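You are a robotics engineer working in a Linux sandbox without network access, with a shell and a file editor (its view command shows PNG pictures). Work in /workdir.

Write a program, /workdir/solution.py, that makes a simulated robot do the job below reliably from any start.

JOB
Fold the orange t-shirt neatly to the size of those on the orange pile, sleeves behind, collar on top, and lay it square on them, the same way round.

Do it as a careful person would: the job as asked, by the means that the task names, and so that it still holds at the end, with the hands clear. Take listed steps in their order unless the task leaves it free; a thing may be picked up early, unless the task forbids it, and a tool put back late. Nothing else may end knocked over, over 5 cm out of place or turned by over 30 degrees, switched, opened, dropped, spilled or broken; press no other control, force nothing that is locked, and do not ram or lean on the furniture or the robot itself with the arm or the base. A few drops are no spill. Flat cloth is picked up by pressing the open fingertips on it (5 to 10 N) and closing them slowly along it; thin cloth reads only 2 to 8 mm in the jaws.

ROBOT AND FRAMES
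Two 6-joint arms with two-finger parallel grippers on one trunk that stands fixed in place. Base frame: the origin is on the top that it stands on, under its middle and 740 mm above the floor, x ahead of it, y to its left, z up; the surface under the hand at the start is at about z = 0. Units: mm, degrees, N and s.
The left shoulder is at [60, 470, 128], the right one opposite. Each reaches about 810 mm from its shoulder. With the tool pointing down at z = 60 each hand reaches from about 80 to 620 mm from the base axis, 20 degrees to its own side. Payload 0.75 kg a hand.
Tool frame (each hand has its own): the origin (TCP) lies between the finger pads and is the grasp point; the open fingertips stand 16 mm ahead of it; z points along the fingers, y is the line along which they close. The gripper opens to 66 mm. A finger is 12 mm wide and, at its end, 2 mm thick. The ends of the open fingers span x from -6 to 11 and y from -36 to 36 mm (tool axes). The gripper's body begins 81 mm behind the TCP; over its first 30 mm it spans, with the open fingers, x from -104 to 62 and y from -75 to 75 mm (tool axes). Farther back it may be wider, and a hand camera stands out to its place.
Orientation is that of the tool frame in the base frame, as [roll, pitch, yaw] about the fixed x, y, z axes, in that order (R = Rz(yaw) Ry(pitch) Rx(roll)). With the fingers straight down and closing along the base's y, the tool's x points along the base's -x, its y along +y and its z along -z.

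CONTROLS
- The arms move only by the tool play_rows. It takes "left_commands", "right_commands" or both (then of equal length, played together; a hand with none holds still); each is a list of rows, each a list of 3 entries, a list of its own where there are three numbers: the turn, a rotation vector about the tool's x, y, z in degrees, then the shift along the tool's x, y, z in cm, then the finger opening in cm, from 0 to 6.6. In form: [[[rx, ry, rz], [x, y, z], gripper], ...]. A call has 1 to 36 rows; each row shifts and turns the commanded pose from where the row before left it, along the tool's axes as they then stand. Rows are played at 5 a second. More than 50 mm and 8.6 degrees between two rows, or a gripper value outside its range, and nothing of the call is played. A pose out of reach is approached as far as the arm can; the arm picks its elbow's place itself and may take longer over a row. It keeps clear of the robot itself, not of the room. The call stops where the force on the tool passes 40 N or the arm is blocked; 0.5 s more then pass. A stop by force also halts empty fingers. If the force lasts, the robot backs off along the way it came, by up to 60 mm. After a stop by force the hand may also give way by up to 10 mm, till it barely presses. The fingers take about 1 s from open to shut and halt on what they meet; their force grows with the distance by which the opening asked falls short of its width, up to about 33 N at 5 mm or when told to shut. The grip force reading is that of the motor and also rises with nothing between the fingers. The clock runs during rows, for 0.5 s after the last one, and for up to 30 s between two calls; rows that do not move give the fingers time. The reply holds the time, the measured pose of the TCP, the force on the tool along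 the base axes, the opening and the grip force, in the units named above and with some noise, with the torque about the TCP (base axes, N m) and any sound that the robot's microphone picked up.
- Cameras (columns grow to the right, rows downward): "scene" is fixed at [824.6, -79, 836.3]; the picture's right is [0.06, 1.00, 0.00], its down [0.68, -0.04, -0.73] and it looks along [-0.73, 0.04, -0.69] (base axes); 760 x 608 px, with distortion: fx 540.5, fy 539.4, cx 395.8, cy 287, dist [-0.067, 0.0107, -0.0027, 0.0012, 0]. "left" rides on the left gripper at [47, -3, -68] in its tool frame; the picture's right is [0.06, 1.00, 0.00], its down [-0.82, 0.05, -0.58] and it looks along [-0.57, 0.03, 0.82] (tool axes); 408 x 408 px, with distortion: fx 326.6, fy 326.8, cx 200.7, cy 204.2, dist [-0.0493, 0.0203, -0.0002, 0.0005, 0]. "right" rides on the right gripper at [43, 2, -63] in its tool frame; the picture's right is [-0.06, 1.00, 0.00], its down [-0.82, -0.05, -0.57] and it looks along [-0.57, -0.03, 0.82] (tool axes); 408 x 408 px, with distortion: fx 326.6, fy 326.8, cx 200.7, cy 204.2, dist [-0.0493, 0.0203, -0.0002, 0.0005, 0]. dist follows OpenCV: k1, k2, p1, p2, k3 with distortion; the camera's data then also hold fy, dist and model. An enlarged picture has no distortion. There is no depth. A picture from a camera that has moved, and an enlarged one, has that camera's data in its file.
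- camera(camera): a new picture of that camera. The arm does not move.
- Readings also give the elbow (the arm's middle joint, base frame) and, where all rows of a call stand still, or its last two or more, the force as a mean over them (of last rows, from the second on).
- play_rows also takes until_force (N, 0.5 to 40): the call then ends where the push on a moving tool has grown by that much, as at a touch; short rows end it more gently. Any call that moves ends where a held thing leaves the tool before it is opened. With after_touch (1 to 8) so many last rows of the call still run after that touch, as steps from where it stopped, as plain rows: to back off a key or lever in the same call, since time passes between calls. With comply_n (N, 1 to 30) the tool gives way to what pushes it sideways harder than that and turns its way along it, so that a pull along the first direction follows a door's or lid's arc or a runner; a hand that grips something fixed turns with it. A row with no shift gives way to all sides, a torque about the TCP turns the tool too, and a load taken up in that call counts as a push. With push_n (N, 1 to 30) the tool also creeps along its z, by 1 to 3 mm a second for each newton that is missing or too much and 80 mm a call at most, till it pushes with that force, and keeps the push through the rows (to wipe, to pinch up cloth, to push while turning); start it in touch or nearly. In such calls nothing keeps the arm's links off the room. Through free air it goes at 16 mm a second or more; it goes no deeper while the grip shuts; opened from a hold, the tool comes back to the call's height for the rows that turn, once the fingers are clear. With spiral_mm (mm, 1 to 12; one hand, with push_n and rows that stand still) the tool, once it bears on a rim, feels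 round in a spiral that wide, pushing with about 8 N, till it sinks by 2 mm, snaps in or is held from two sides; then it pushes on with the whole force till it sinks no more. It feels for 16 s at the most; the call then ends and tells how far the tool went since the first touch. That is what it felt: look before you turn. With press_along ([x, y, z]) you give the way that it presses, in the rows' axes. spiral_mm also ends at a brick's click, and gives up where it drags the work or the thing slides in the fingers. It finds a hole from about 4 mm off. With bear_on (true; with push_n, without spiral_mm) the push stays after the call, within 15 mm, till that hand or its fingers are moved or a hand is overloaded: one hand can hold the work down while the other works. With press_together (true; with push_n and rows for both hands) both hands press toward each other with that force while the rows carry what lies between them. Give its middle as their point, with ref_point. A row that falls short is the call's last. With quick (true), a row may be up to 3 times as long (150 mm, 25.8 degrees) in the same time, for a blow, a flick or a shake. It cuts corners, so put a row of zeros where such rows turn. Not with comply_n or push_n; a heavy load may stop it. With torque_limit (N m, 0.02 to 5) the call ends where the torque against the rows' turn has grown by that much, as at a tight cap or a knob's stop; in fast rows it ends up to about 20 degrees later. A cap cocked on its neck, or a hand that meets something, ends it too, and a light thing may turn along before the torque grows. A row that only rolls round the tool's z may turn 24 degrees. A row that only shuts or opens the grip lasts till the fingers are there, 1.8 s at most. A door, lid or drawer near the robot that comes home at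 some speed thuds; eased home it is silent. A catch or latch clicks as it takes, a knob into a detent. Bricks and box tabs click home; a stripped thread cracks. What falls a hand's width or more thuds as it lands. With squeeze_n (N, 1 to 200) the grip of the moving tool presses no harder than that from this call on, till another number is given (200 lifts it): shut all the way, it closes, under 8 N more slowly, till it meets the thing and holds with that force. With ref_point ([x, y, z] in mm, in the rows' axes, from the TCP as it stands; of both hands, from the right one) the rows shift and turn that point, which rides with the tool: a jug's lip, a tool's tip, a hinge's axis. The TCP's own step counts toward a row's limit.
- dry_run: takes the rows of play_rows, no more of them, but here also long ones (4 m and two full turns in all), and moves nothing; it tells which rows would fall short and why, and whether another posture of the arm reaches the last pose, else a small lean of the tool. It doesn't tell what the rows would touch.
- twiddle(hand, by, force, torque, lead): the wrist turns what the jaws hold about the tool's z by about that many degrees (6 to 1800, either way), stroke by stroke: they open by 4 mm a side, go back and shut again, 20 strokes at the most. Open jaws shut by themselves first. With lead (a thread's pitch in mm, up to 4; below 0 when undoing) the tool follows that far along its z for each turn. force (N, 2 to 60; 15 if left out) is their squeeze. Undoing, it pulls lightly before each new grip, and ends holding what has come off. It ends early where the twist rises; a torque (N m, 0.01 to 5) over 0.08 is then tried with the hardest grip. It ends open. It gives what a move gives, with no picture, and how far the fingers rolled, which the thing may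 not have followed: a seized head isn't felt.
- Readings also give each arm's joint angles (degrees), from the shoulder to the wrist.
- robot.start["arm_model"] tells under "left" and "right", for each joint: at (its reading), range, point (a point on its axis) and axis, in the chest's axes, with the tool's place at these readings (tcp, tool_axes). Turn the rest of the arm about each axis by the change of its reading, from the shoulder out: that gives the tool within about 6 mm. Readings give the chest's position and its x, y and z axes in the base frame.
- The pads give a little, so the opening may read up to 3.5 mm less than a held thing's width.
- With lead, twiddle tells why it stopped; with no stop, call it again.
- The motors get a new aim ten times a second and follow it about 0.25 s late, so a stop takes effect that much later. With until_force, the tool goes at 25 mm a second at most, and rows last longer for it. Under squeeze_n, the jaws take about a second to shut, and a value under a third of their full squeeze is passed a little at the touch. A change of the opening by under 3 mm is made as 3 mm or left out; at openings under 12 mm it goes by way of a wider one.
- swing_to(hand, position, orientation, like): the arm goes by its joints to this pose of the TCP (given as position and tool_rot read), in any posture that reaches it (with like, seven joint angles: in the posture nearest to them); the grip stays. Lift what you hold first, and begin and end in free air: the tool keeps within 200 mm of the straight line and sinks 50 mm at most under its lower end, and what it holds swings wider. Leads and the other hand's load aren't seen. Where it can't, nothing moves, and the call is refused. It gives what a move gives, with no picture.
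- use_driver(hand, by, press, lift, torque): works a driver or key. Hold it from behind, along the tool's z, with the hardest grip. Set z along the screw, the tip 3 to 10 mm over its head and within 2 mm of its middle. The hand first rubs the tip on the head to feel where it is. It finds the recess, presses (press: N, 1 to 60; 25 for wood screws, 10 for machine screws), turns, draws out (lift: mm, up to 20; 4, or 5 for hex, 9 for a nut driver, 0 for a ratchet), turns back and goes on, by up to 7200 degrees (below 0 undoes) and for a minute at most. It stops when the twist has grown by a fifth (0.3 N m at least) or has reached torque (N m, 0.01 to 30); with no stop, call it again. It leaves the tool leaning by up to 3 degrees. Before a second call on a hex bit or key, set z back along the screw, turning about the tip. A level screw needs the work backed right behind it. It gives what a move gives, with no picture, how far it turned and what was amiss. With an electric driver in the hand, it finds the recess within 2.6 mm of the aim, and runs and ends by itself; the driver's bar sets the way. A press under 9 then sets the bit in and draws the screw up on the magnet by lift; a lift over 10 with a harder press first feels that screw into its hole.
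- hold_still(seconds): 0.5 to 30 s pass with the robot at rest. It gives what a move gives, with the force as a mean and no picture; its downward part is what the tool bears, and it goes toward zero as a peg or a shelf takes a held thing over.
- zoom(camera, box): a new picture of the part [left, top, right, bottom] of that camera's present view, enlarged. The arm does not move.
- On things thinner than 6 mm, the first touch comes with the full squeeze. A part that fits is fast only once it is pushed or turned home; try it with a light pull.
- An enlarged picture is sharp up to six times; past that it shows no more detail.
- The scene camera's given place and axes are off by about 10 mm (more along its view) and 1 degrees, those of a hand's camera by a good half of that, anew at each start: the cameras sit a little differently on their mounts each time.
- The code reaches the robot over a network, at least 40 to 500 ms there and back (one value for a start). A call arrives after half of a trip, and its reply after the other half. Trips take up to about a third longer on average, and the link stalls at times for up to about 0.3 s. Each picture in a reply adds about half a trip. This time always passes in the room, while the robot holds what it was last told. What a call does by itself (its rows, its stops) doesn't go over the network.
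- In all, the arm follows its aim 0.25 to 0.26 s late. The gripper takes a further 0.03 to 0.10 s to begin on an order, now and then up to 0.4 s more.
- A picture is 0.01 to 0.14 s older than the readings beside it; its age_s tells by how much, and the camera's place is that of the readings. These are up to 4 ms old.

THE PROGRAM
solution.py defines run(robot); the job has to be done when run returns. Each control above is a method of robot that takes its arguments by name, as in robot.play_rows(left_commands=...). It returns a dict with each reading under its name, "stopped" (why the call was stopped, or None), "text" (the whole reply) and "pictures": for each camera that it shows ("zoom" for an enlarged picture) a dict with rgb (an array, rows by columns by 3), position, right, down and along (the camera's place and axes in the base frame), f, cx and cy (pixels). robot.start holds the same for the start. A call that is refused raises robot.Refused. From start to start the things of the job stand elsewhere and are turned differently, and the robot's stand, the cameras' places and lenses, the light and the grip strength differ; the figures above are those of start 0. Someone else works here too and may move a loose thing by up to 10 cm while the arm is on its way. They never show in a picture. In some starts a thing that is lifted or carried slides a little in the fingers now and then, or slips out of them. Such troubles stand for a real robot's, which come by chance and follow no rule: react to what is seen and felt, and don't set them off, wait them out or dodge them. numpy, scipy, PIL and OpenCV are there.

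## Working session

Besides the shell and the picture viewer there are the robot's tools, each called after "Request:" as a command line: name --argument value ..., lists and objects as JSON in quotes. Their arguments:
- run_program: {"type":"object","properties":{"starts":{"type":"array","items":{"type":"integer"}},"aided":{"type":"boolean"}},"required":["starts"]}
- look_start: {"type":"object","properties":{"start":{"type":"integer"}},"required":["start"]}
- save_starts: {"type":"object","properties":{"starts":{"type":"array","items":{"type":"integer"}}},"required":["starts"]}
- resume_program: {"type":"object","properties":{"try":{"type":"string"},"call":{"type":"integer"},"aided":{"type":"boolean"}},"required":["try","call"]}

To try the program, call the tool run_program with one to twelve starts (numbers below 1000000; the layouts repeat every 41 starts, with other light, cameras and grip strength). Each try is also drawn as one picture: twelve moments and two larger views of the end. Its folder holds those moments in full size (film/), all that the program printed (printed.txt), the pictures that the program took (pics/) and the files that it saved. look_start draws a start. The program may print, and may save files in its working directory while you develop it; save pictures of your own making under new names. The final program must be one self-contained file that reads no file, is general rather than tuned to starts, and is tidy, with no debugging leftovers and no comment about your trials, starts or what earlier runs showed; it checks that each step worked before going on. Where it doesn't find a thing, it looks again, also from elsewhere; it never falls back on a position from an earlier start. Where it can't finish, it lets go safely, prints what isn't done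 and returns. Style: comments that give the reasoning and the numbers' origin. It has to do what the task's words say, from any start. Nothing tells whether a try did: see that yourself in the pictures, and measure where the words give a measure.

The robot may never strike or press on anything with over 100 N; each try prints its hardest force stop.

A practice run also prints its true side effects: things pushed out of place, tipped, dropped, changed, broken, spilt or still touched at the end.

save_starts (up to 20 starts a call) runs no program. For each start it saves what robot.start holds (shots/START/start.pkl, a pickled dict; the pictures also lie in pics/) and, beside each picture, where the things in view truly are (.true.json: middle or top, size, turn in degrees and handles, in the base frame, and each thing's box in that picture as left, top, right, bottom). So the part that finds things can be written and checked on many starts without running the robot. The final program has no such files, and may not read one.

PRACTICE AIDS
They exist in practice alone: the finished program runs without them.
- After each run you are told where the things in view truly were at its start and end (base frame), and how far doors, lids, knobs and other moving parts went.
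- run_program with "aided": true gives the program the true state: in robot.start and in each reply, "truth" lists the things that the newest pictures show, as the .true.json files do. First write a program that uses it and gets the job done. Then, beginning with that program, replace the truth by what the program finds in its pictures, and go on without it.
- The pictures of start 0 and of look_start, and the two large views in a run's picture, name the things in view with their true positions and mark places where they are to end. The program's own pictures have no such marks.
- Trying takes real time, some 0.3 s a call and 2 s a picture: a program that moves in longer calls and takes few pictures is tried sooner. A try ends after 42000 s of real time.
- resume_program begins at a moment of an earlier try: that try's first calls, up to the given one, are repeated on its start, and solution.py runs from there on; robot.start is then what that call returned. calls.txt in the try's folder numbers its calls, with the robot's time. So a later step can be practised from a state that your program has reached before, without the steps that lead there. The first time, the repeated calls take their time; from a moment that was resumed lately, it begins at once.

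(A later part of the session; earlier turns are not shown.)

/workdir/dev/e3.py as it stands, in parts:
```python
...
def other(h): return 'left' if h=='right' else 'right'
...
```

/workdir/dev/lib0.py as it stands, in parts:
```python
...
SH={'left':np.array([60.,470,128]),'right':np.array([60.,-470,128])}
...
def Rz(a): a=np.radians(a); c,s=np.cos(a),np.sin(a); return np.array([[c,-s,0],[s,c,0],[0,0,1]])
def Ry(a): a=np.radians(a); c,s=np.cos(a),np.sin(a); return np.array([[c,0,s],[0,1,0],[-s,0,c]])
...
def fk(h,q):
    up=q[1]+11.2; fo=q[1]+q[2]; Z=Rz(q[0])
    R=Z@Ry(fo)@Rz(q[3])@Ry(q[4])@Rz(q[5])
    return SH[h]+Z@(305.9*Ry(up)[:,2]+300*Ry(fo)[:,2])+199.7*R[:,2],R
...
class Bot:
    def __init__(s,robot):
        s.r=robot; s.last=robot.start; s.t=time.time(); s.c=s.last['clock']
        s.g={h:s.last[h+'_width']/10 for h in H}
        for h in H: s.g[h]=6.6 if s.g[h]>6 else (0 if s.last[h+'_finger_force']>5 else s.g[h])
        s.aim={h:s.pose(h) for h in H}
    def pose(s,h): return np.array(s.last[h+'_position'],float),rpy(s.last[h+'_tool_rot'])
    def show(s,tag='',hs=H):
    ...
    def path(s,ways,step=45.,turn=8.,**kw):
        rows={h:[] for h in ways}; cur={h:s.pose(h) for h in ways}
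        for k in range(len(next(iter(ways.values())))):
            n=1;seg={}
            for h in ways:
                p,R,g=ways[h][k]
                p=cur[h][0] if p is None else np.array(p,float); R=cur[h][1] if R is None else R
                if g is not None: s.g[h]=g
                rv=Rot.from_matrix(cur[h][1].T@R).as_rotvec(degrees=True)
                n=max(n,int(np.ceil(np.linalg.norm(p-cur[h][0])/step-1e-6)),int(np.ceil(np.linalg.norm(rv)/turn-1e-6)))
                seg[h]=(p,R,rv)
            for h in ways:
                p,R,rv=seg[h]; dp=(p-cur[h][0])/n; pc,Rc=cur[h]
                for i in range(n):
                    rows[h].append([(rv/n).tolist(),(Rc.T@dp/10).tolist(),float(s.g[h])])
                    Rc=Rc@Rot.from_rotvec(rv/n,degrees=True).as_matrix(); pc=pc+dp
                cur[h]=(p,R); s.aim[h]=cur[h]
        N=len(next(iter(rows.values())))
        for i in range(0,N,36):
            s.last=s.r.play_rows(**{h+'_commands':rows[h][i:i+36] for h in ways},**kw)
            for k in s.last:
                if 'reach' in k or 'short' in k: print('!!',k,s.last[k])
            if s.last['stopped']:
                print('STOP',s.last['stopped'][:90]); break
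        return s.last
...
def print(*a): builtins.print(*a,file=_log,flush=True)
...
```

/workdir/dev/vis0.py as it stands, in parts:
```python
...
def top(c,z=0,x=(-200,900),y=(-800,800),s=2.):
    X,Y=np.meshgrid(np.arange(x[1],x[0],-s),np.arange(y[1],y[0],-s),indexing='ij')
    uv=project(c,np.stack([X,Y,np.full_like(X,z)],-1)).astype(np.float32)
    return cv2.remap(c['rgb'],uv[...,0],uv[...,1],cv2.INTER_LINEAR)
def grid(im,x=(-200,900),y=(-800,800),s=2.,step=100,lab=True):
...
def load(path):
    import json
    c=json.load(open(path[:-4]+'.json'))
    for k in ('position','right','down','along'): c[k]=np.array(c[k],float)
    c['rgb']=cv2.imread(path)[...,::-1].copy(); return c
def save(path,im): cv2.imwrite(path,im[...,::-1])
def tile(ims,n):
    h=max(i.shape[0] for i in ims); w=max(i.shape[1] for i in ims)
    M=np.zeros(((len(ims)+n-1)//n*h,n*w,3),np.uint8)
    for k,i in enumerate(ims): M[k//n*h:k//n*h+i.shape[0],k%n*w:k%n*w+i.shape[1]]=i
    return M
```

Request:
run_program --starts '[17,18,33,19]' --aided true

```text
start 17: the program ran to its end; ended at 308 s after 184 calls; force stops 0; side effects: none; picture: runs/007_start17/film.png
truly, at the start (base frame, mm): orange t-shirt middle [365.0, -132.0, 28.0], its own corners (two of the hem, then the upper outer ends) [[416.0, -173.0, 2.0], [425.0, -82.0, 2.0], [408.0, -45.0, 1.0], [373.0, -225.0, 1.0]], the middle of its top edge [282.0, -73.0, 2.0], 20% lying open; folded orange t-shirt middle [305.0, 309.0, 31.0], turned 116.0 degrees; folded orange t-shirt middle [303.0, 320.0, 10.0], turned 113.0 degrees
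truly, at the end (base frame, mm): orange t-shirt middle [365.0, -132.0, 28.0], its own corners (two of the hem, then the upper outer ends) [[416.0, -173.0, 2.0], [425.0, -82.0, 2.0], [408.0, -45.0, 1.0], [373.0, -225.0, 1.0]], the middle of its top edge [282.0, -73.0, 2.0], 20% lying open; folded orange t-shirt middle [305.0, 309.0, 31.0], turned 116.0 degrees; folded orange t-shirt middle [303.0, 320.0, 10.0], turned 113.0 degrees

start 18: the program ran to its end; ended at 302 s after 184 calls; force stops 0; side effects: none; picture: runs/007_start18/film.png
truly, at the start (base frame, mm): orange t-shirt middle [292.0, 37.0, 28.0], its own corners (two of the hem, then the upper outer ends) [[343.0, -4.0, 2.0], [352.0, 87.0, 2.0], [335.0, 124.0, 1.0], [299.0, -56.0, 1.0]], the middle of its top edge [209.0, 96.0, 2.0], 21% lying open; folded orange t-shirt middle [330.0, 406.0, 31.0], turned 88.0 degrees; folded orange t-shirt middle [332.0, 416.0, 10.0], turned 85.0 degrees
truly, at the end (base frame, mm): orange t-shirt middle [292.0, 37.0, 28.0], its own corners (two of the hem, then the upper outer ends) [[343.0, -4.0, 2.0], [352.0, 87.0, 2.0], [335.0, 124.0, 1.0], [299.0, -56.0, 1.0]], the middle of its top edge [209.0, 96.0, 2.0], 21% lying open; folded orange t-shirt middle [330.0, 406.0, 31.0], turned 88.0 degrees; folded orange t-shirt middle [332.0, 416.0, 10.0], turned 85.0 degrees

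start 33: the program ran to its end; ended at 271 s after 186 calls; force stops 0; side effects: none; picture: runs/007_start33/film.png
truly, at the start (base frame, mm): orange t-shirt middle [105.0, 179.0, 28.0], its own corners (two of the hem, then the upper outer ends) [[42.0, 196.0, 2.0], [71.0, 109.0, 2.0], [102.0, 82.0, 1.0], [60.0, 261.0, 1.0]], the middle of its top edge [205.0, 160.0, 2.0], 21% lying open; folded orange t-shirt middle [180.0, -186.0, 31.0], turned -78.0 degrees; folded orange t-shirt middle [182.0, -188.0, 10.0], turned -81.0 degrees
truly, at the end (base frame, mm): orange t-shirt middle [105.0, 179.0, 28.0], its own corners (two of the hem, then the upper outer ends) [[42.0, 196.0, 2.0], [71.0, 109.0, 2.0], [102.0, 82.0, 1.0], [60.0, 261.0, 1.0]], the middle of its top edge [205.0, 160.0, 2.0], 21% lying open; folded orange t-shirt middle [180.0, -186.0, 31.0], turned -78.0 degrees; folded orange t-shirt middle [182.0, -188.0, 10.0], turned -81.0 degrees

start 19: the program ran to its end; ended at 290 s after 186 calls; force stops 0; side effects: none; picture: runs/007_start19/film.png
truly, at the start (base frame, mm): orange t-shirt middle [113.0, 195.0, 28.0], its own corners (two of the hem, then the upper outer ends) [[48.0, 186.0, 2.0], [110.0, 117.0, 2.0], [149.0, 105.0, 1.0], [40.0, 252.0, 1.0]], the middle of its top edge [213.0, 217.0, 2.0], 20% lying open; folded orange t-shirt middle [148.0, -205.0, 31.0], turned -62.0 degrees; folded orange t-shirt middle [150.0, -216.0, 10.0], turned -65.0 degrees
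truly, at the end (base frame, mm): orange t-shirt middle [113.0, 195.0, 28.0], its own corners (two of the hem, then the upper outer ends) [[48.0, 186.0, 2.0], [110.0, 117.0, 2.0], [149.0, 105.0, 1.0], [40.0, 252.0, 1.0]], the middle of its top edge [213.0, 217.0, 2.0], 20% lying open; folded orange t-shirt middle [148.0, -205.0, 31.0], turned -62.0 degrees; folded orange t-shirt middle [150.0, -216.0, 10.0], turned -65.0 degrees
```

```bash
cd /workdir/runs; ls 007_start17; grep -c '^v' 007*/log.txt; grep -h '!!\|STOP' 007*/log.txt | cut -c1-200 | head; tail -n 8 007_start17/log.txt
```

```text
calib.pkl
calls.txt
film
film.png
log.txt
pics
printed.txt
solution.py
007_start17/log.txt:43
007_start18/log.txt:44
007_start19/log.txt:44
007_start33/log.txt:44
v t 280.7 dsim 10.6 dreal 6.2
    right [ 358.8 -195.5  361.2] err [0.2 0.1 0.1] rerr [-0.  -0.  -0.1] F [-6.2, -1.9, -4.6] w 66.0 0.0
v t 284.6 dsim 3.9 dreal 2.6
    right [ 323.9 -104.2  322.7] err [ 1.  -0.4  0. ] rerr [-0.1 -0.2 -0.1] F [-5.7, -6.4, -4.7] w 66.0 0.0
v t 294.0 dsim 9.4 dreal 6.1
    right [ 370.4 -108.4  307.9] err [-0.1 -0.1  0.1] rerr [-0.  -0.1  0. ] F [4.2, 6.4, 3.8] w 66.0 0.2
v t 303.2 dsim 9.2 dreal 6.0
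    right [216.3  65.8 302.9] err [-0.1  0.3  0.3] rerr [ 0.1  0.1 -0. ] F [-2.5, -9.8, -6.1] w 66.0 0.0
```

```bash
cd /workdir/dev; python3 -c "
from vis0 import *
import pickle
D=pickle.load(open('../runs/007_start17/calib.pkl','rb'))
ims=[d['c']['rgb'] for d in D[:5]]+[d['z']['rgb'] for d in D[:5]]
ims+=[cv2.resize(grid(top(d['c'],x=(0,700),y=(-350,350),s=1.5),x=(0,700),y=(-350,350),s=1.5),(408,408)) for d in D[:5]]
save('/tmp/m.png',cv2.resize(tile(ims,5),None,fx=.8,fy=.8))
"
```

```text
(no output)
```

View /tmp/m.png

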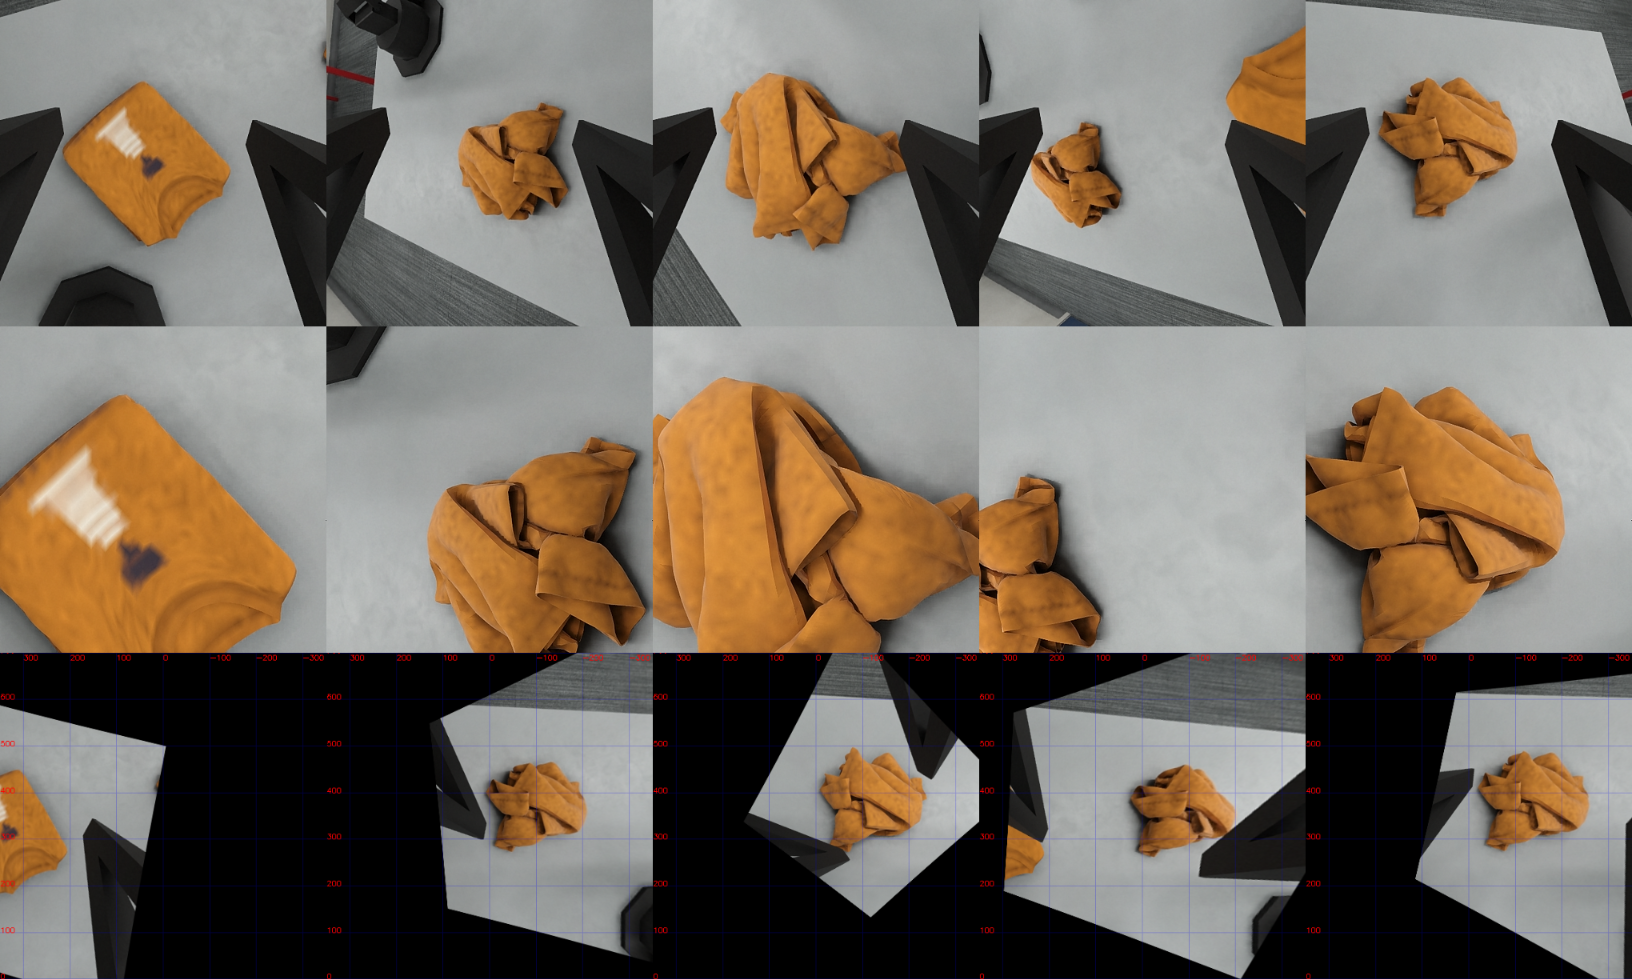

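```bash
cd /workdir/dev; cat > sfm.py <<'E'
import sys,pickle
from vis0 import *
from lib0 import fk,Rot,SH,Rz,Ry
from builtins import print
from scipy.optimize import least_squares
def orange(rgb):
    f=cv2.GaussianBlur(rgb,(0,0),1.0).astype(np.float32); r,g,b=f[...,0],f[...,1],f[...,2]
    return ((r-b)>0.36*(r+b)+6)&(g>0.42*r)&(g<0.82*r)
X=(-100,700);Y=(-600,600);S=0.8
sift=cv2.SIFT_create(contrastThreshold=0.012)
def feats(c):
    t=top(c,30,X,Y,S); m=orange(t).astype(np.uint8); m=cv2.morphologyEx(m,cv2.MORPH_CLOSE,np.ones((31,31))); 
    dark=cv2.dilate((t.max(2)<50).astype(np.uint8),np.ones((3,3))); dark=cv2.morphologyEx(dark,cv2.MORPH_OPEN,np.ones((21,21))); dark=cv2.dilate(dark,np.ones((25,25)))
    g=t[...,0]
    kp=sift.detect(g,(m&(1-dark))*255)
    kp=list({(round(k.pt[0],1),round(k.pt[1],1)):k for k in kp if k.size>3.5}.values())
    for k in kp: k.angle=0
    if len(kp)<5: return None
    kp,de=sift.compute(g,kp); de=np.sqrt(de/de.sum(1,keepdims=True))
    pt=np.array([k.pt for k in kp]); P=np.c_[X[1]-pt[:,1]*S,Y[1]-pt[:,0]*S,np.full(len(pt),30.)]
    d=P-c['position']; d/=np.linalg.norm(d,axis=1,keepdims=True)
    return P,d,de
def matches(F):
    M=[]
    for i in range(len(F)):
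        for j in range(i):
            if F[i] is None or F[j] is None: continue
            D=2-2*F[i][2]@F[j][2].T; far=np.linalg.norm(F[i][0][:,None]-F[j][0][None],axis=2)>70; D[far]=9
            a=D.argmin(1); s=np.sort(D,1); ok=(s[:,0]<0.55*s[:,1])&(D.argmin(0)[a]==np.arange(len(a)))&(s[:,0]<.25)
            if ok.sum()>=6: M+= [(i,k,j,a[k]) for k in np.nonzero(ok)[0]]
    return M
if __name__=='__main__':
  for st in sys.argv[1:]:
    D=pickle.load(open(f'../runs/007_start{st}/calib.pkl','rb'))
    V=[(k,d[w]) for k,d in enumerate(D) for w in ('c','z') if w in d]
    F=[feats(c) for k,c in V]; M=[m for m in matches(F) if V[m[0]][0]!=V[m[2]][0]]
    I=np.array([V[m[0]][0] for m in M]);J=np.array([V[m[2]][0] for m in M]); A=np.array([F[m[0]][1][m[1]] for m in M]);B=np.array([F[m[2]][1][m[3]] for m in M])
    print(st,len(M),np.bincount(np.r_[I,J]))
    pickle.dump((I,J,A,B),open(f'/tmp/match{st}.pkl','wb'))
E
time python3 sfm.py 17 18 33 19
cat > ba.py <<'E'
import sys,pickle,numpy as np
from lib0 import fk,Rot,SH,Rz,Ry
from builtins import print
from scipy.optimize import least_squares
np.set_printoptions(precision=1,suppress=True,linewidth=170)
def grav(q):
    up=np.radians(q[1]+11.2); fo=np.radians(q[1]+q[2]); R=fk('left',np.r_[0,q[1:]])[1]; t=R[:,2]
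    g=np.cross(t*.1,[0,0,-1.]) # tool torque
    ax4=Ry(q[1]+q[2])[:,2]; ax5=(Ry(q[1]+q[2])@Rz(q[3]))[:,1]
    t3=g[1]+.3*np.sin(fo)*1.4; t2=t3+.306*np.sin(up)*2.5
    return np.array([0,t2,t3,g@ax4*10,g@ax5*10,0])
for st in sys.argv[2:]:
    mode=sys.argv[1]
    D=pickle.load(open(f'../runs/007_start{st}/calib.pkl','rb')); I,J,A,B=pickle.load(open(f'/tmp/match{st}.pkl','rb'))
    sel=np.random.default_rng(0).permutation(len(I))[:6000]; I,J,A,B=I[sel],J[sel],A[sel],B[sel]
    G=[grav(d['q']) if 'q' in d else 0 for d in D]; SG=[np.sign(d['q']-d['q0']) if 'q' in d else 0 for d in D]
    sig=np.r_[[1.5]*6,[.6]*3,[4]*3,[1]*6 if 'g' in mode else [1e-3]*6,[.5]*6 if 'b' in mode else [1e-3]*6]
    sig=np.r_[sig,sig,[.7]*3,[7]*3]
    def poses(x):
        Rs=[];Ps=[]
        for d,g,sg in zip(D,G,SG):
            if d['h']=='scene': Rs.append(Rot.from_rotvec(x[48:51],degrees=True).as_matrix()); Ps.append(d['c']['position']+x[51:54]); continue
            y=x[:24] if d['h']=='left' else x[24:48]
            p0,R0=fk(d['h'],d['q']); p1,R1=fk(d['h'],d['q']+y[:6]+y[12:18]*g+y[18:24]*sg)
            Rs.append(R1@Rot.from_rotvec(y[6:9],degrees=True).as_matrix()@R0.T); Ps.append(p1+R1@(R0.T@(d['c']['position']-p0)+y[9:12]))
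        return np.array(Rs),np.array(Ps)
    def err(x):
        Rs,Ps=poses(x); a=np.einsum('nij,nj->ni',Rs[I],A); b=np.einsum('nij,nj->ni',Rs[J],B)
        n=np.cross(a,b); nn=np.linalg.norm(n,axis=1); w=Ps[J]-Ps[I]
        t=np.einsum('ni,ni->n',np.cross(w,b),n)/nn**2; P=Ps[I]+t[:,None]*a
        return np.einsum('ni,ni->n',w,n)/nn,P,nn
    def res(u):
        e,P,nn=err(u*sig); z=P[:,2]; out=np.maximum(z-75,0)+np.minimum(z,0)
        r=np.r_[e/1.0,out*nn/2]; r=np.sign(r)*np.sqrt(np.log1p((r/sc)**2))*sc
        return np.r_[r*.3,u]
    u=np.zeros(54)
    for sc in (8,3,1.5): u=least_squares(res,u,max_nfev=15).x
    x=u*sig; e,P,nn=err(x); e0=err(0*x)[0]
    print(st,'median err',np.median(abs(e0)).round(2),'->',np.median(abs(e)).round(2),np.percentile(abs(e),[75,90]),'z',np.percentile(P[:,2],[2,10,50,90,98]))
    for k in (0,24): print('  off',x[k:k+6],'mount',x[k+6:k+12],'grav',x[k+12:k+18],'back',x[k+18:k+24])
    print('  scene',x[48:])
E
time python3 ba.py o 17 18;time python3 ba.py gb 17 18 33 19
```

```text
17 79922 [1608 5083 4839 1819 6061 2994 2492 5137 5897 1871 4608 3948 1006 4645
 4578 2572 2845 1762 5713 6302 4481 4161 4497 5285  892 3900 2684 3706
 5267 4879 1570 1578 3317  412 5162 4134  570 3588 5114 2557 6483 6536
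 2243 1048]
18 25359 [ 200  781  492  106  833  526   35  760  514   80   58  190   49  615
 1027  286  242  758   82  698 1084  375 1735 1502 3202 1754 2751 3130
  871 1905 1840  671 1932  935 2020 2901 1636  437 1662 2170  766 3012
 2201  772 1122]
33 85152 [2066 5101  950  770 6948 3067 1135 6622 2011  383 4864 2511 1100 4985
 5661  734 1622 5486 2126 7419 1549 1985  657 6422 6609 3626 5249 6041
  986 6464 7032 4351 4199 4775  827 6946 5313 1912 5360 6423  718 6540
 5578 3432 1749]
19 81291 [1041 4940 1794  500 6066 2563 1202 6788 5269 3221 2164 4800  566 1758
 4298   37 4478 6307 2738 1711 4938 1582  989 6480 6778 2368 4681 5506
  885 6111 5746 3248 4278 6302  892 4881 6122 1297 6063 6305 1265 5574
 4982  332 2736]
17 median err 10.4 -> 0.61 [1.1 2. ] z [13.4 29.9 62.3 72.3 76.7]
  off [ 1.   0.1 -0.4 -4.4 -0.7  1.8] mount [-0.   0.4  0.3 -2.2  1.8  0.3] grav [ 0.  0. -0.  0. -0.  0.] back [ 0.  0. -0. -0.  0.  0.]
  off [-2.  -0.1 -0.3  3.4  2.3 -0.1] mount [ 0.3 -0.1 -0.  -6.7  3.1  2.9] grav [ 0.  0.  0. -0.  0.  0.] back [ 0.  0. -0.  0.  0.  0.]
  scene [-0.8  0.7  0.  -3.6 -1.7  2.2]
18 median err 9.65 -> 0.46 [1.  2.2] z [ 7.7 23.9 57.4 71.8 79.1]
  off [-2.   0.1 -0.2  4.1 -1.6  1.6] mount [-0.3  0.4  0.2  4.1  1.1 -6.3] grav [-0. -0. -0.  0. -0.  0.] back [-0. -0.  0. -0.  0. -0.]
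  off [ 0.5  0.1  0.  -2.7  0.2 -0.7] mount [  0.3  -0.3  -0.1 -12.3  -1.4  10.3] grav [-0.  0. -0.  0.  0. -0.] back [-0.  0.  0.  0. -0.  0.]
  scene [-0.9 -0.1  0.3  3.5 -6.8 -0.3]
17 median err 10.4 -> 0.5 [1.  1.8] z [15.8 32.  64.2 73.9 77.7]
  off [ 0.9 -0.8  0.4 -4.4 -0.8  1.8] mount [ 0.1  0.4  0.3 -2.2  2.4  0.4] grav [ 0.   0.4 -0.8  0.1  0.1  0. ] back [ 0.  0. -0. -0. -0.  0.]
  off [-1.8 -0.8 -0.6  3.4  2.5 -0.1] mount [ 0.1 -0.1 -0.  -6.5  2.3  2.3] grav [ 0.   0.6  0.8 -0.  -0.2  0. ] back [ 0.1 -0.   0.   0.   0.   0.1]
  scene [-0.7  0.8  0.1 -3.3 -2.2  3.1]
18 median err 9.65 -> 0.44 [1.  2.1] z [ 6.8 22.7 56.2 70.6 77.8]
  off [-1.9  0.3 -0.1  4.  -1.6  1.5] mount [-0.3  0.4  0.2  3.9  1.  -5.9] grav [-0.  -0.  -0.4  0.1 -0.3 -0. ] back [-0.  -0.1  0.  -0.  -0.   0.1]
  off [ 0.5  0.1  0.2 -2.7  0.2 -0.7] mount [  0.2  -0.3  -0.1 -12.4  -1.5  10.5] grav [-0.   0.  -0.3  0.1  0.1  0. ] back [-0.  0.  0.  0. -0.  0.]
  scene [-0.9 -0.2  0.2  2.2 -6.4 -2. ]
33 median err 5.94 -> 0.37 [0.7 1.4] z [ 9.7 25.6 57.3 72.1 75.4]
  off [-1.9  1.  -0.6  4.1 -0.7 -0.4] mount [-0.1 -0.1 -0.1 -8.6  3.6  5. ] grav [ 0.  -0.2 -0.1 -0.  -0.1 -0. ] back [-0.  0.  0. -0.  0. -0.]
  off [-0.1  0.6 -0.4 -1.9  1.8  0.7] mount [-0.2  0.1  0.   1.8  4.3  0.8] grav [ 0.  -0.1 -0.1 -0.   0.  -0. ] back [-0. -0.  0. -0.  0. -0.]
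  scene [ -0.4   0.3   0.1 -12.    0.8  -8.8]
19 median err 7.67 -> 0.44 [0.9 1.7] z [ 7.2 26.5 56.4 70.8 75.3]
  off [-0.7  0.2 -0.6  2.3  1.1  4.2] mount [ 0.2 -0.5  0.7  5.7 -2.3 -5.3] grav [ 0.  -0.1  0.5  0.2  0.3  0. ] back [-0.  -0.   0.  -0.   0.  -0.1]
  off [ 0.7  0.  -0.  -2.6  1.4  0.5] mount [-0.6  0.1  0.   3.2  3.1 -5.4] grav [ 0.   0.1  0.1 -0.1 -0.1 -0. ] back [ 0.  0.  0. -0.  0.  0.]
  scene [ -0.4  -0.1   0.1 -14.1  -1.6 -15.2]
real	2m16.639s
user	2m19.627s
sys	0m12.638s

real	0m21.735s
user	0m31.965s
sys	0m0.350s

real	0m31.147s
user	0m46.087s
sys	0m0.211s
```

```bash
cd /workdir/dev
cat > k.py <<'E'
import cv2
import numpy as np
from scipy import ndimage
from scipy.optimize import least_squares, minimize
from scipy.spatial.transform import Rotation
import pickle, time  #D
_log = open('log.txt', 'a')  #D
np.set_printoptions(precision=1, suppress=True, linewidth=200)  #D
def log(*a): print(*a, file=_log, flush=True)  #D
def dump(name, x): pickle.dump(x, open(name + '.pkl', 'wb'))  #D

# ---------------------------------------------------------------------------
# The arms
# ---------------------------------------------------------------------------

HANDS = ('left', 'right')
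SIDE = {'left': 1, 'right': -1}
SHOULDER = {hand: np.array([60.0, 470.0 * SIDE[hand], 128.0]) for hand in HANDS}
# Link lengths, the upper arm's kink and the joint ranges, as in arm_model.
UPPER_ARM, FOREARM, HAND, KINK = 305.9, 300.0, 199.7, 11.2
# The ranges are cut by the 5 degrees that a reading may be off. The elbow stays bent and
# the wrist on one side of straight, so that the arm never passes a singular posture.
JOINT_MIN = np.array([-170.0, -99.0, 24.0, -120.0, 14.0, -169.0])
JOINT_MAX = np.array([170.0, 67.0, 172.0, 120.0, 121.0, 169.0])
FINGERTIP = np.array([2.5, 0.0, 16.0])  # middle of the fingers' ends, tool frame
FULLY_OPEN = 66.0
# Balls (x, y, z, radius; tool frame) round the finger rail, the motor, the camera,
# the wrist and the fingers.
HAND_BALLS = np.array([[0, 55, -100, 28], [0, -55, -100, 28], [-72, 0, -100, 36], [42, 0, -82, 28],
                       [0, 0, -120, 42], [0, 0, -195, 45], [0, 0, -40, 30]], float)
ARM_BALL = 36.0
BALL_RADII = np.r_[HAND_BALLS[:, 3], np.full(5, ARM_BALL)]
POLE_RADIUS = 28.0        # the trunk, a pole on the base axis
POLE_FOOT_RADIUS = 50.0
POLE_HEAD = (540.0, 95.0)  # above this height its head stands out this far
ARM_FOOT_RADIUS = 120.0
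ROOM_HALF_WIDTH = 535.0   # a wall may stand just beyond either arm's foot
ROW_MM, ROW_DEGREES = 48.0, 8.3  # just under what play_rows allows for a row


def turn(axis, degrees):
    """Rotation matrices about the x (0), y (1) or z (2) axis."""
    angle = np.radians(np.asarray(degrees, float))
    i, j = (axis + 1) % 3, (axis + 2) % 3
    matrix = np.zeros(angle.shape + (3, 3))
    matrix[..., axis, axis] = 1
    matrix[..., i, i] = matrix[..., j, j] = np.cos(angle)
    matrix[..., j, i] = np.sin(angle)
    matrix[..., i, j] = -np.sin(angle)
    return matrix


def unit(vector):
    return vector / np.linalg.norm(vector, axis=-1, keepdims=True)


def heading(vector):
    return np.degrees(np.arctan2(vector[1], vector[0]))


def toward(degrees):
    return np.array([np.cos(np.radians(degrees)), np.sin(np.radians(degrees))])


def left_of(vector):
    return np.array([-vector[1], vector[0]])


def wrap(degrees):
    return (degrees + 180) % 360 - 180


def distance(a, b):
    return np.linalg.norm(np.asarray(a, float) - b, axis=-1)


def forward(hand, q):
    """Elbow, wrist, TCP and tool axes for joint angles q (..., 6)."""
    waist = turn(2, q[..., 0])
    elbow = SHOULDER[hand] + UPPER_ARM * (waist @ turn(1, q[..., 1] + KINK))[..., 2]
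    forearm = waist @ turn(1, q[..., 1] + q[..., 2])
    wrist = elbow + FOREARM * forearm[..., 2]
    axes = forearm @ turn(2, q[..., 3]) @ turn(1, q[..., 4]) @ turn(2, q[..., 5])
    return elbow, wrist, wrist + HAND * axes[..., 2], axes


def inverse(hand, tcp, axes):
    """Joint angles for tool poses; out of reach they show a straight elbow."""
    wrist = tcp - HAND * axes[..., 2] - SHOULDER[hand]
    span = np.clip(np.linalg.norm(wrist, axis=-1), 20, UPPER_ARM + FOREARM - 1e-6)
    waist = np.degrees(np.arctan2(wrist[..., 1], wrist[..., 0]))
    upper = np.degrees(np.arctan2(np.hypot(wrist[..., 0], wrist[..., 1]), wrist[..., 2])
                       - np.arccos((UPPER_ARM**2 + span**2 - FOREARM**2) / (2 * UPPER_ARM * span)))
    bend = np.degrees(np.arccos((span**2 - UPPER_ARM**2 - FOREARM**2) / (2 * UPPER_ARM * FOREARM)))
    rest = np.swapaxes(turn(2, waist) @ turn(1, upper + bend), -1, -2) @ axes
    wrist_angles = np.degrees([np.arctan2(rest[..., 1, 2], rest[..., 0, 2]),
                               np.arccos(np.clip(rest[..., 2, 2], -1, 1)),
                               np.arctan2(rest[..., 2, 1], -rest[..., 2, 0])])
    return np.stack([waist, upper - KINK, bend + KINK, *wrist_angles], -1)


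def fingertip(hand, q):
    _, _, tcp, axes = forward(hand, q)
    return tcp + axes @ FINGERTIP


def balls(hand, q):
    """Centres (..., ball, 3) of the balls that stand for the hand and the forearm."""
    elbow, wrist, tcp, axes = forward(hand, q)
    on_hand = tcp[..., None, :] + HAND_BALLS[:, :3] @ np.swapaxes(axes, -1, -2)
    on_arm = elbow[..., None, :] + np.linspace(0, 0.8, 5)[:, None] * (wrist - elbow)[..., None, :]
    return np.concatenate([on_hand, on_arm], -2)


def allowed(hand, q):
    """Within the joint ranges and clear of the pole, the arm's foot, the table and the walls."""
    centres = balls(hand, q)
    x, y, z = np.moveaxis(centres, -1, 0)
    pole = np.where(z + BALL_RADII > POLE_HEAD[0], POLE_HEAD[1], POLE_RADIUS)
    foot = np.hypot(x - SHOULDER[hand][0], y - SHOULDER[hand][1])
    return (((q >= JOINT_MIN) & (q <= JOINT_MAX)).all(-1)
            & (np.hypot(x, y) > pole + BALL_RADII + 12).all(-1)
            & (np.abs(y) + BALL_RADII < np.where(z > 250, ROOM_HALF_WIDTH, ROOM_HALF_WIDTH + 25)).all(-1)
            & (foot > 85 + BALL_RADII)[..., :len(HAND_BALLS)].all(-1)
            & (z > BALL_RADII + 6)[..., :len(HAND_BALLS) - 1].all(-1))


def apart(q_left, q_right):
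    """Whether the two arms stay clear of each other."""
    gaps = distance(balls('left', q_left)[..., :, None, :], balls('right', q_right)[..., None, :, :])
    return (gaps > BALL_RADII[:, None] + BALL_RADII + 12).all((-1, -2))


def tool_axes(yaw, lean=0.0, tilt=0.0):
    """Fingers down, closing across the heading yaw; lean swings them toward that heading
    (the fingertips stay level), tilt to its left."""
    return turn(2, yaw) @ turn(0, tilt) @ turn(1, -np.asarray(lean, float)) @ np.diag([-1.0, 1.0, -1.0])


def posture(hand, tip, yaw, level=False, lean=0.0, tilt=0.0):
    """Joint angles that put the fingertips at tip, as near to the given lean and tilt as the
    arm allows, or None. With level, the tilt is kept exactly."""
    leans, tilts = np.meshgrid(np.arange(-55.0, 56, 5) if level else np.arange(-80.0, 81, 5),
                               [0.0] if level else np.arange(-70.0, 71, 7))
    leans, tilts = leans.ravel(), tilts.ravel()
    axes = tool_axes(yaw, leans, tilt + tilts)
    q = inverse(hand, tip - axes @ FINGERTIP, axes)
    # A nearly straight elbow follows poorly, so some lean is the smaller evil.
    cost = (leans - lean)**2 + 2 * tilts**2 + 2 * np.maximum(42 - q[:, 2], 0)**2
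    within = np.nonzero(((q >= JOINT_MIN) & (q <= JOINT_MAX)).all(1))[0]
    good = within[allowed(hand, q[within])]
    return q[good[np.argmin(cost[good])]] if len(good) else None


def between(q_from, q_to, count=12):
    return q_from + np.linspace(0, 1, count + 1)[1:, None] * (q_to - q_from)


class Blocked(Exception):
    """A move was stopped or fell short."""


class Arms:
    """Moves the arms by true joint angles: the readings plus the offsets from calibration."""

    def __init__(self, robot):
        self.robot = robot
        self.reply = robot.start
        self.offset = {hand: np.zeros(6) for hand in HANDS}
        self.commanded = {hand: self.read_pose(hand) for hand in HANDS}
        self.opening = {hand: min(FULLY_OPEN, robot.start[hand + '_width']) for hand in HANDS}
        self.park = {hand: posture(hand, np.array([300.0, 420.0 * SIDE[hand], 270.0]), 0.0) for hand in HANDS}

    def read_pose(self, hand):
        return (np.array(self.reply[hand + '_position'], float),
                Rotation.from_euler('xyz', self.reply[hand + '_tool_rot'], degrees=True).as_matrix())

    def read_joints(self, hand):
        # The pose is read more finely than the joint angles are.
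        return inverse(hand, *self.read_pose(hand))

    def joints(self, hand):
        return self.read_joints(hand) + self.offset[hand]

    def aim(self, hand):
        return inverse(hand, *self.commanded[hand]) + self.offset[hand]

    def tip(self, hand):
        return fingertip(hand, self.joints(hand))

    def width(self, hand):
        return self.reply[hand + '_width']

    def play(self, steps, quick=False):
        """steps: a list of (aims, opening, pace). aims gives some hands joint angles, opening
        is in mm for these hands (None keeps it) and pace is the longest shift of a row."""
        hands = [hand for hand in HANDS if any(hand in aims for aims, _, _ in steps)]
        now = {hand: self.aim(hand) for hand in hands}
        poses = {hand: [self.commanded[hand]] for hand in hands}
        openings = {hand: [] for hand in hands}
        scale = 3 if quick else 1
        for aims, opening, pace in steps:
            goal = {**now, **aims}
            count = max(self._row_count(hand, now[hand], goal[hand], min(pace, ROW_MM * scale), ROW_DEGREES * scale)
                        for hand in hands)
            for hand in hands:
                if opening is not None and hand in aims:
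                    self.opening[hand] = opening
                _, _, tcp, axes = forward(hand, between(now[hand], goal[hand], count) - self.offset[hand])
                poses[hand] += zip(tcp, axes)
                openings[hand] += [self.opening[hand]] * count
            now = goal
        total = len(openings[hands[0]])
        for first in range(0, total, 36):
            last = min(first + 36, total)
            rows = {hand + '_commands': [self._row(poses[hand][i], poses[hand][i + 1], openings[hand][i])
                                         for i in range(first, last)] for hand in hands}
            t0, c0 = time.time(), self.reply['clock']  #D
            self.reply = self.robot.play_rows(**rows, **({'quick': True} if quick else {}))
            trouble = self.reply['stopped'] or next((key for key in self.reply if 'out of reach' in key), None)
            for hand in hands:
                self.commanded[hand] = self.read_pose(hand) if trouble else poses[hand][last]
            log('  play t=%.1f rows %d sim %.1f real %.0f' % (self.reply['clock'], last - first, self.reply['clock'] - c0, time.time() - t0), *['%s tip %s err %s F %s w %.1f/%.0f' % (h[0], self.tip(h), self.read_pose(h)[0] - poses[h][last][0], np.array(self.reply[h + '_force']), self.width(h), self.reply[h + '_finger_force']) for h in hands])  #D
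            if trouble:
                log('TROUBLE', trouble, self.reply.get(trouble))  #D
                raise Blocked(trouble)

    @staticmethod
    def _row_count(hand, q_from, q_to, mm, degrees):
        parts = 8
        _, _, tcp, axes = forward(hand, np.vstack([q_from, between(q_from, q_to, parts)]))
        shifts = distance(tcp[1:], tcp[:-1])
        turns = np.degrees(Rotation.from_matrix(np.swapaxes(axes[:-1], 1, 2) @ axes[1:]).magnitude())
        return max(1, int(np.ceil(parts * max(shifts.max() / mm, turns.max() / degrees))))

    @staticmethod
    def _row(before, after, opening):
        turned = Rotation.from_matrix(before[1].T @ after[1]).as_rotvec(degrees=True)
        shift = before[1].T @ (after[0] - before[0])
        return [turned.tolist(), (shift / 10).tolist(), float(opening) / 10]

    def route(self, hand, goal, floor=110.0):
        """Postures that lead the empty hand to goal, high over the table, or None."""
        start = self.aim(hand)
        others = self.aim('left' if hand == 'right' else 'right')
        lowest = min(floor, fingertip(hand, start)[2] - 8, fingertip(hand, goal)[2] - 8)
        raised = [np.r_[q[0], -12, 75, q[3:]] for q in (start, goal)]
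        for stops in ([goal], [raised[1], goal], [*raised, goal], [self.park[hand], goal],
                      [raised[0], self.park[hand], raised[1], goal]):
            path = np.vstack([between(a, b) for a, b in zip([start] + stops, stops)])[1:]
            pair = (path, others) if hand == 'left' else (others, path)
            if allowed(hand, path).all() and apart(*pair).all() and fingertip(hand, path)[:, 2].min() > lowest:
                return stops
        return None

    def travel(self, hand, goal, opening=FULLY_OPEN):
        stops = self.route(hand, goal)
        if stops is None:
            return False
        if len(stops) > 1 or np.abs(goal - self.aim(hand)).max() > 0.5:
            self.play([({hand: q}, opening, ROW_MM) for q in stops])
        return True

    def go_park(self, hand):
        if not self.travel(hand, self.park[hand]):
            self.play([({hand: self.park[hand]}, FULLY_OPEN, ROW_MM)])
E
cat > t.py <<'E'
from k import *
import pickle
from vis0 import *
s=pickle.load(open('../shots/0/start.pkl','rb'))
class R: start=s
a=Arms(R); print(a.park,a.joints('left'),s['left_joint angles'])
t=time.time(); print(posture('left',np.array([300,0,560.]),-90),time.time()-t)
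# fingers in the hand pictures
acc=[]
for i in range(40):
    for h in HANDS: acc.append(cv2.imread(f'../shots/{i}/pics/000_{h}.png').max(2)<70)
m=(np.mean(acc,0)*255).astype(np.uint8); 
print({(pickle.load(open(f'../shots/{i}/start.pkl','rb'))['pictures'][h]['f'],pickle.load(open(f'../shots/{i}/start.pkl','rb'))['pictures'][h]['rgb'].shape) for i in range(40) for h in HANDS})
for i in range(6):
  s=pickle.load(open(f'../shots/{i}/start.pkl','rb')); R.start=s; a=Arms(R)
  for h in HANDS:
    p,A=a.read_pose(h); c=s['pictures'][h]; print(i,h,A.T@(c['position']-p),np.round(A.T@c['along']*100),np.round(A.T@c['right']*100))
im=cv2.resize(m,None,fx=2,fy=2)
for v in range(0,408,50): cv2.line(im,(v*2,0),(v*2,816),128); cv2.line(im,(0,v*2),(816,v*2),128)
cv2.imwrite('/tmp/m.png',im)
E
python3 t.py
```

```text
{'left': array([-11.7, -20.1,  99.4,   0. , 100.7, -11.7]), 'right': array([ 11.7, -20.1,  99.4,   0. , 100.7,  11.7])} [-18.7 -12.2  91.6  -0.  101.7 -18.7] [18.7, -12.3, 0.0, 91.6, 0.0, 101.7, 18.6]
[-49.3  15.4  28.8 -38.7  69.   41.2] 0.0006814002990722656
{(326.6, (408, 408, 3))}
0 left [ 46.9  -2.4 -68.4] [-57.   3.  82.] [  6. 100.  -0.]
0 right [ 43.8   2.9 -63.6] [-57.  -4.  82.] [ -6. 100.   0.]
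1 left [ 47.2  -2.3 -68.3] [-57.   3.  82.] [  6. 100.   0.]
1 right [ 46.8   2.2 -68.5] [-57.  -3.  82.] [ -6. 100.   0.]
2 left [ 44.9  -2.9 -65.6] [-57.   4.  82.] [  6. 100.   0.]
2 right [ 47.2   3.5 -68.7] [-57.  -3.  82.] [ -6. 100.   0.]
3 left [ 45.   -2.5 -66.1] [-57.   4.  82.] [  6. 100.  -0.]
3 right [ 49.4   3.3 -67.8] [-57.  -3.  82.] [ -6. 100.  -0.]
4 left [ 46.9  -2.3 -68.2] [-57.   3.  82.] [  6. 100.   0.]
4 right [ 47.9   2.5 -68.6] [-58.  -4.  82.] [ -6. 100.   0.]
5 left [ 47.   -2.3 -68.1] [-57.   3.  82.] [  6. 100.  -0.]
5 right [ 47.5   2.3 -68.7] [-57.  -3.  82.] [ -6. 100.  -0.]
```

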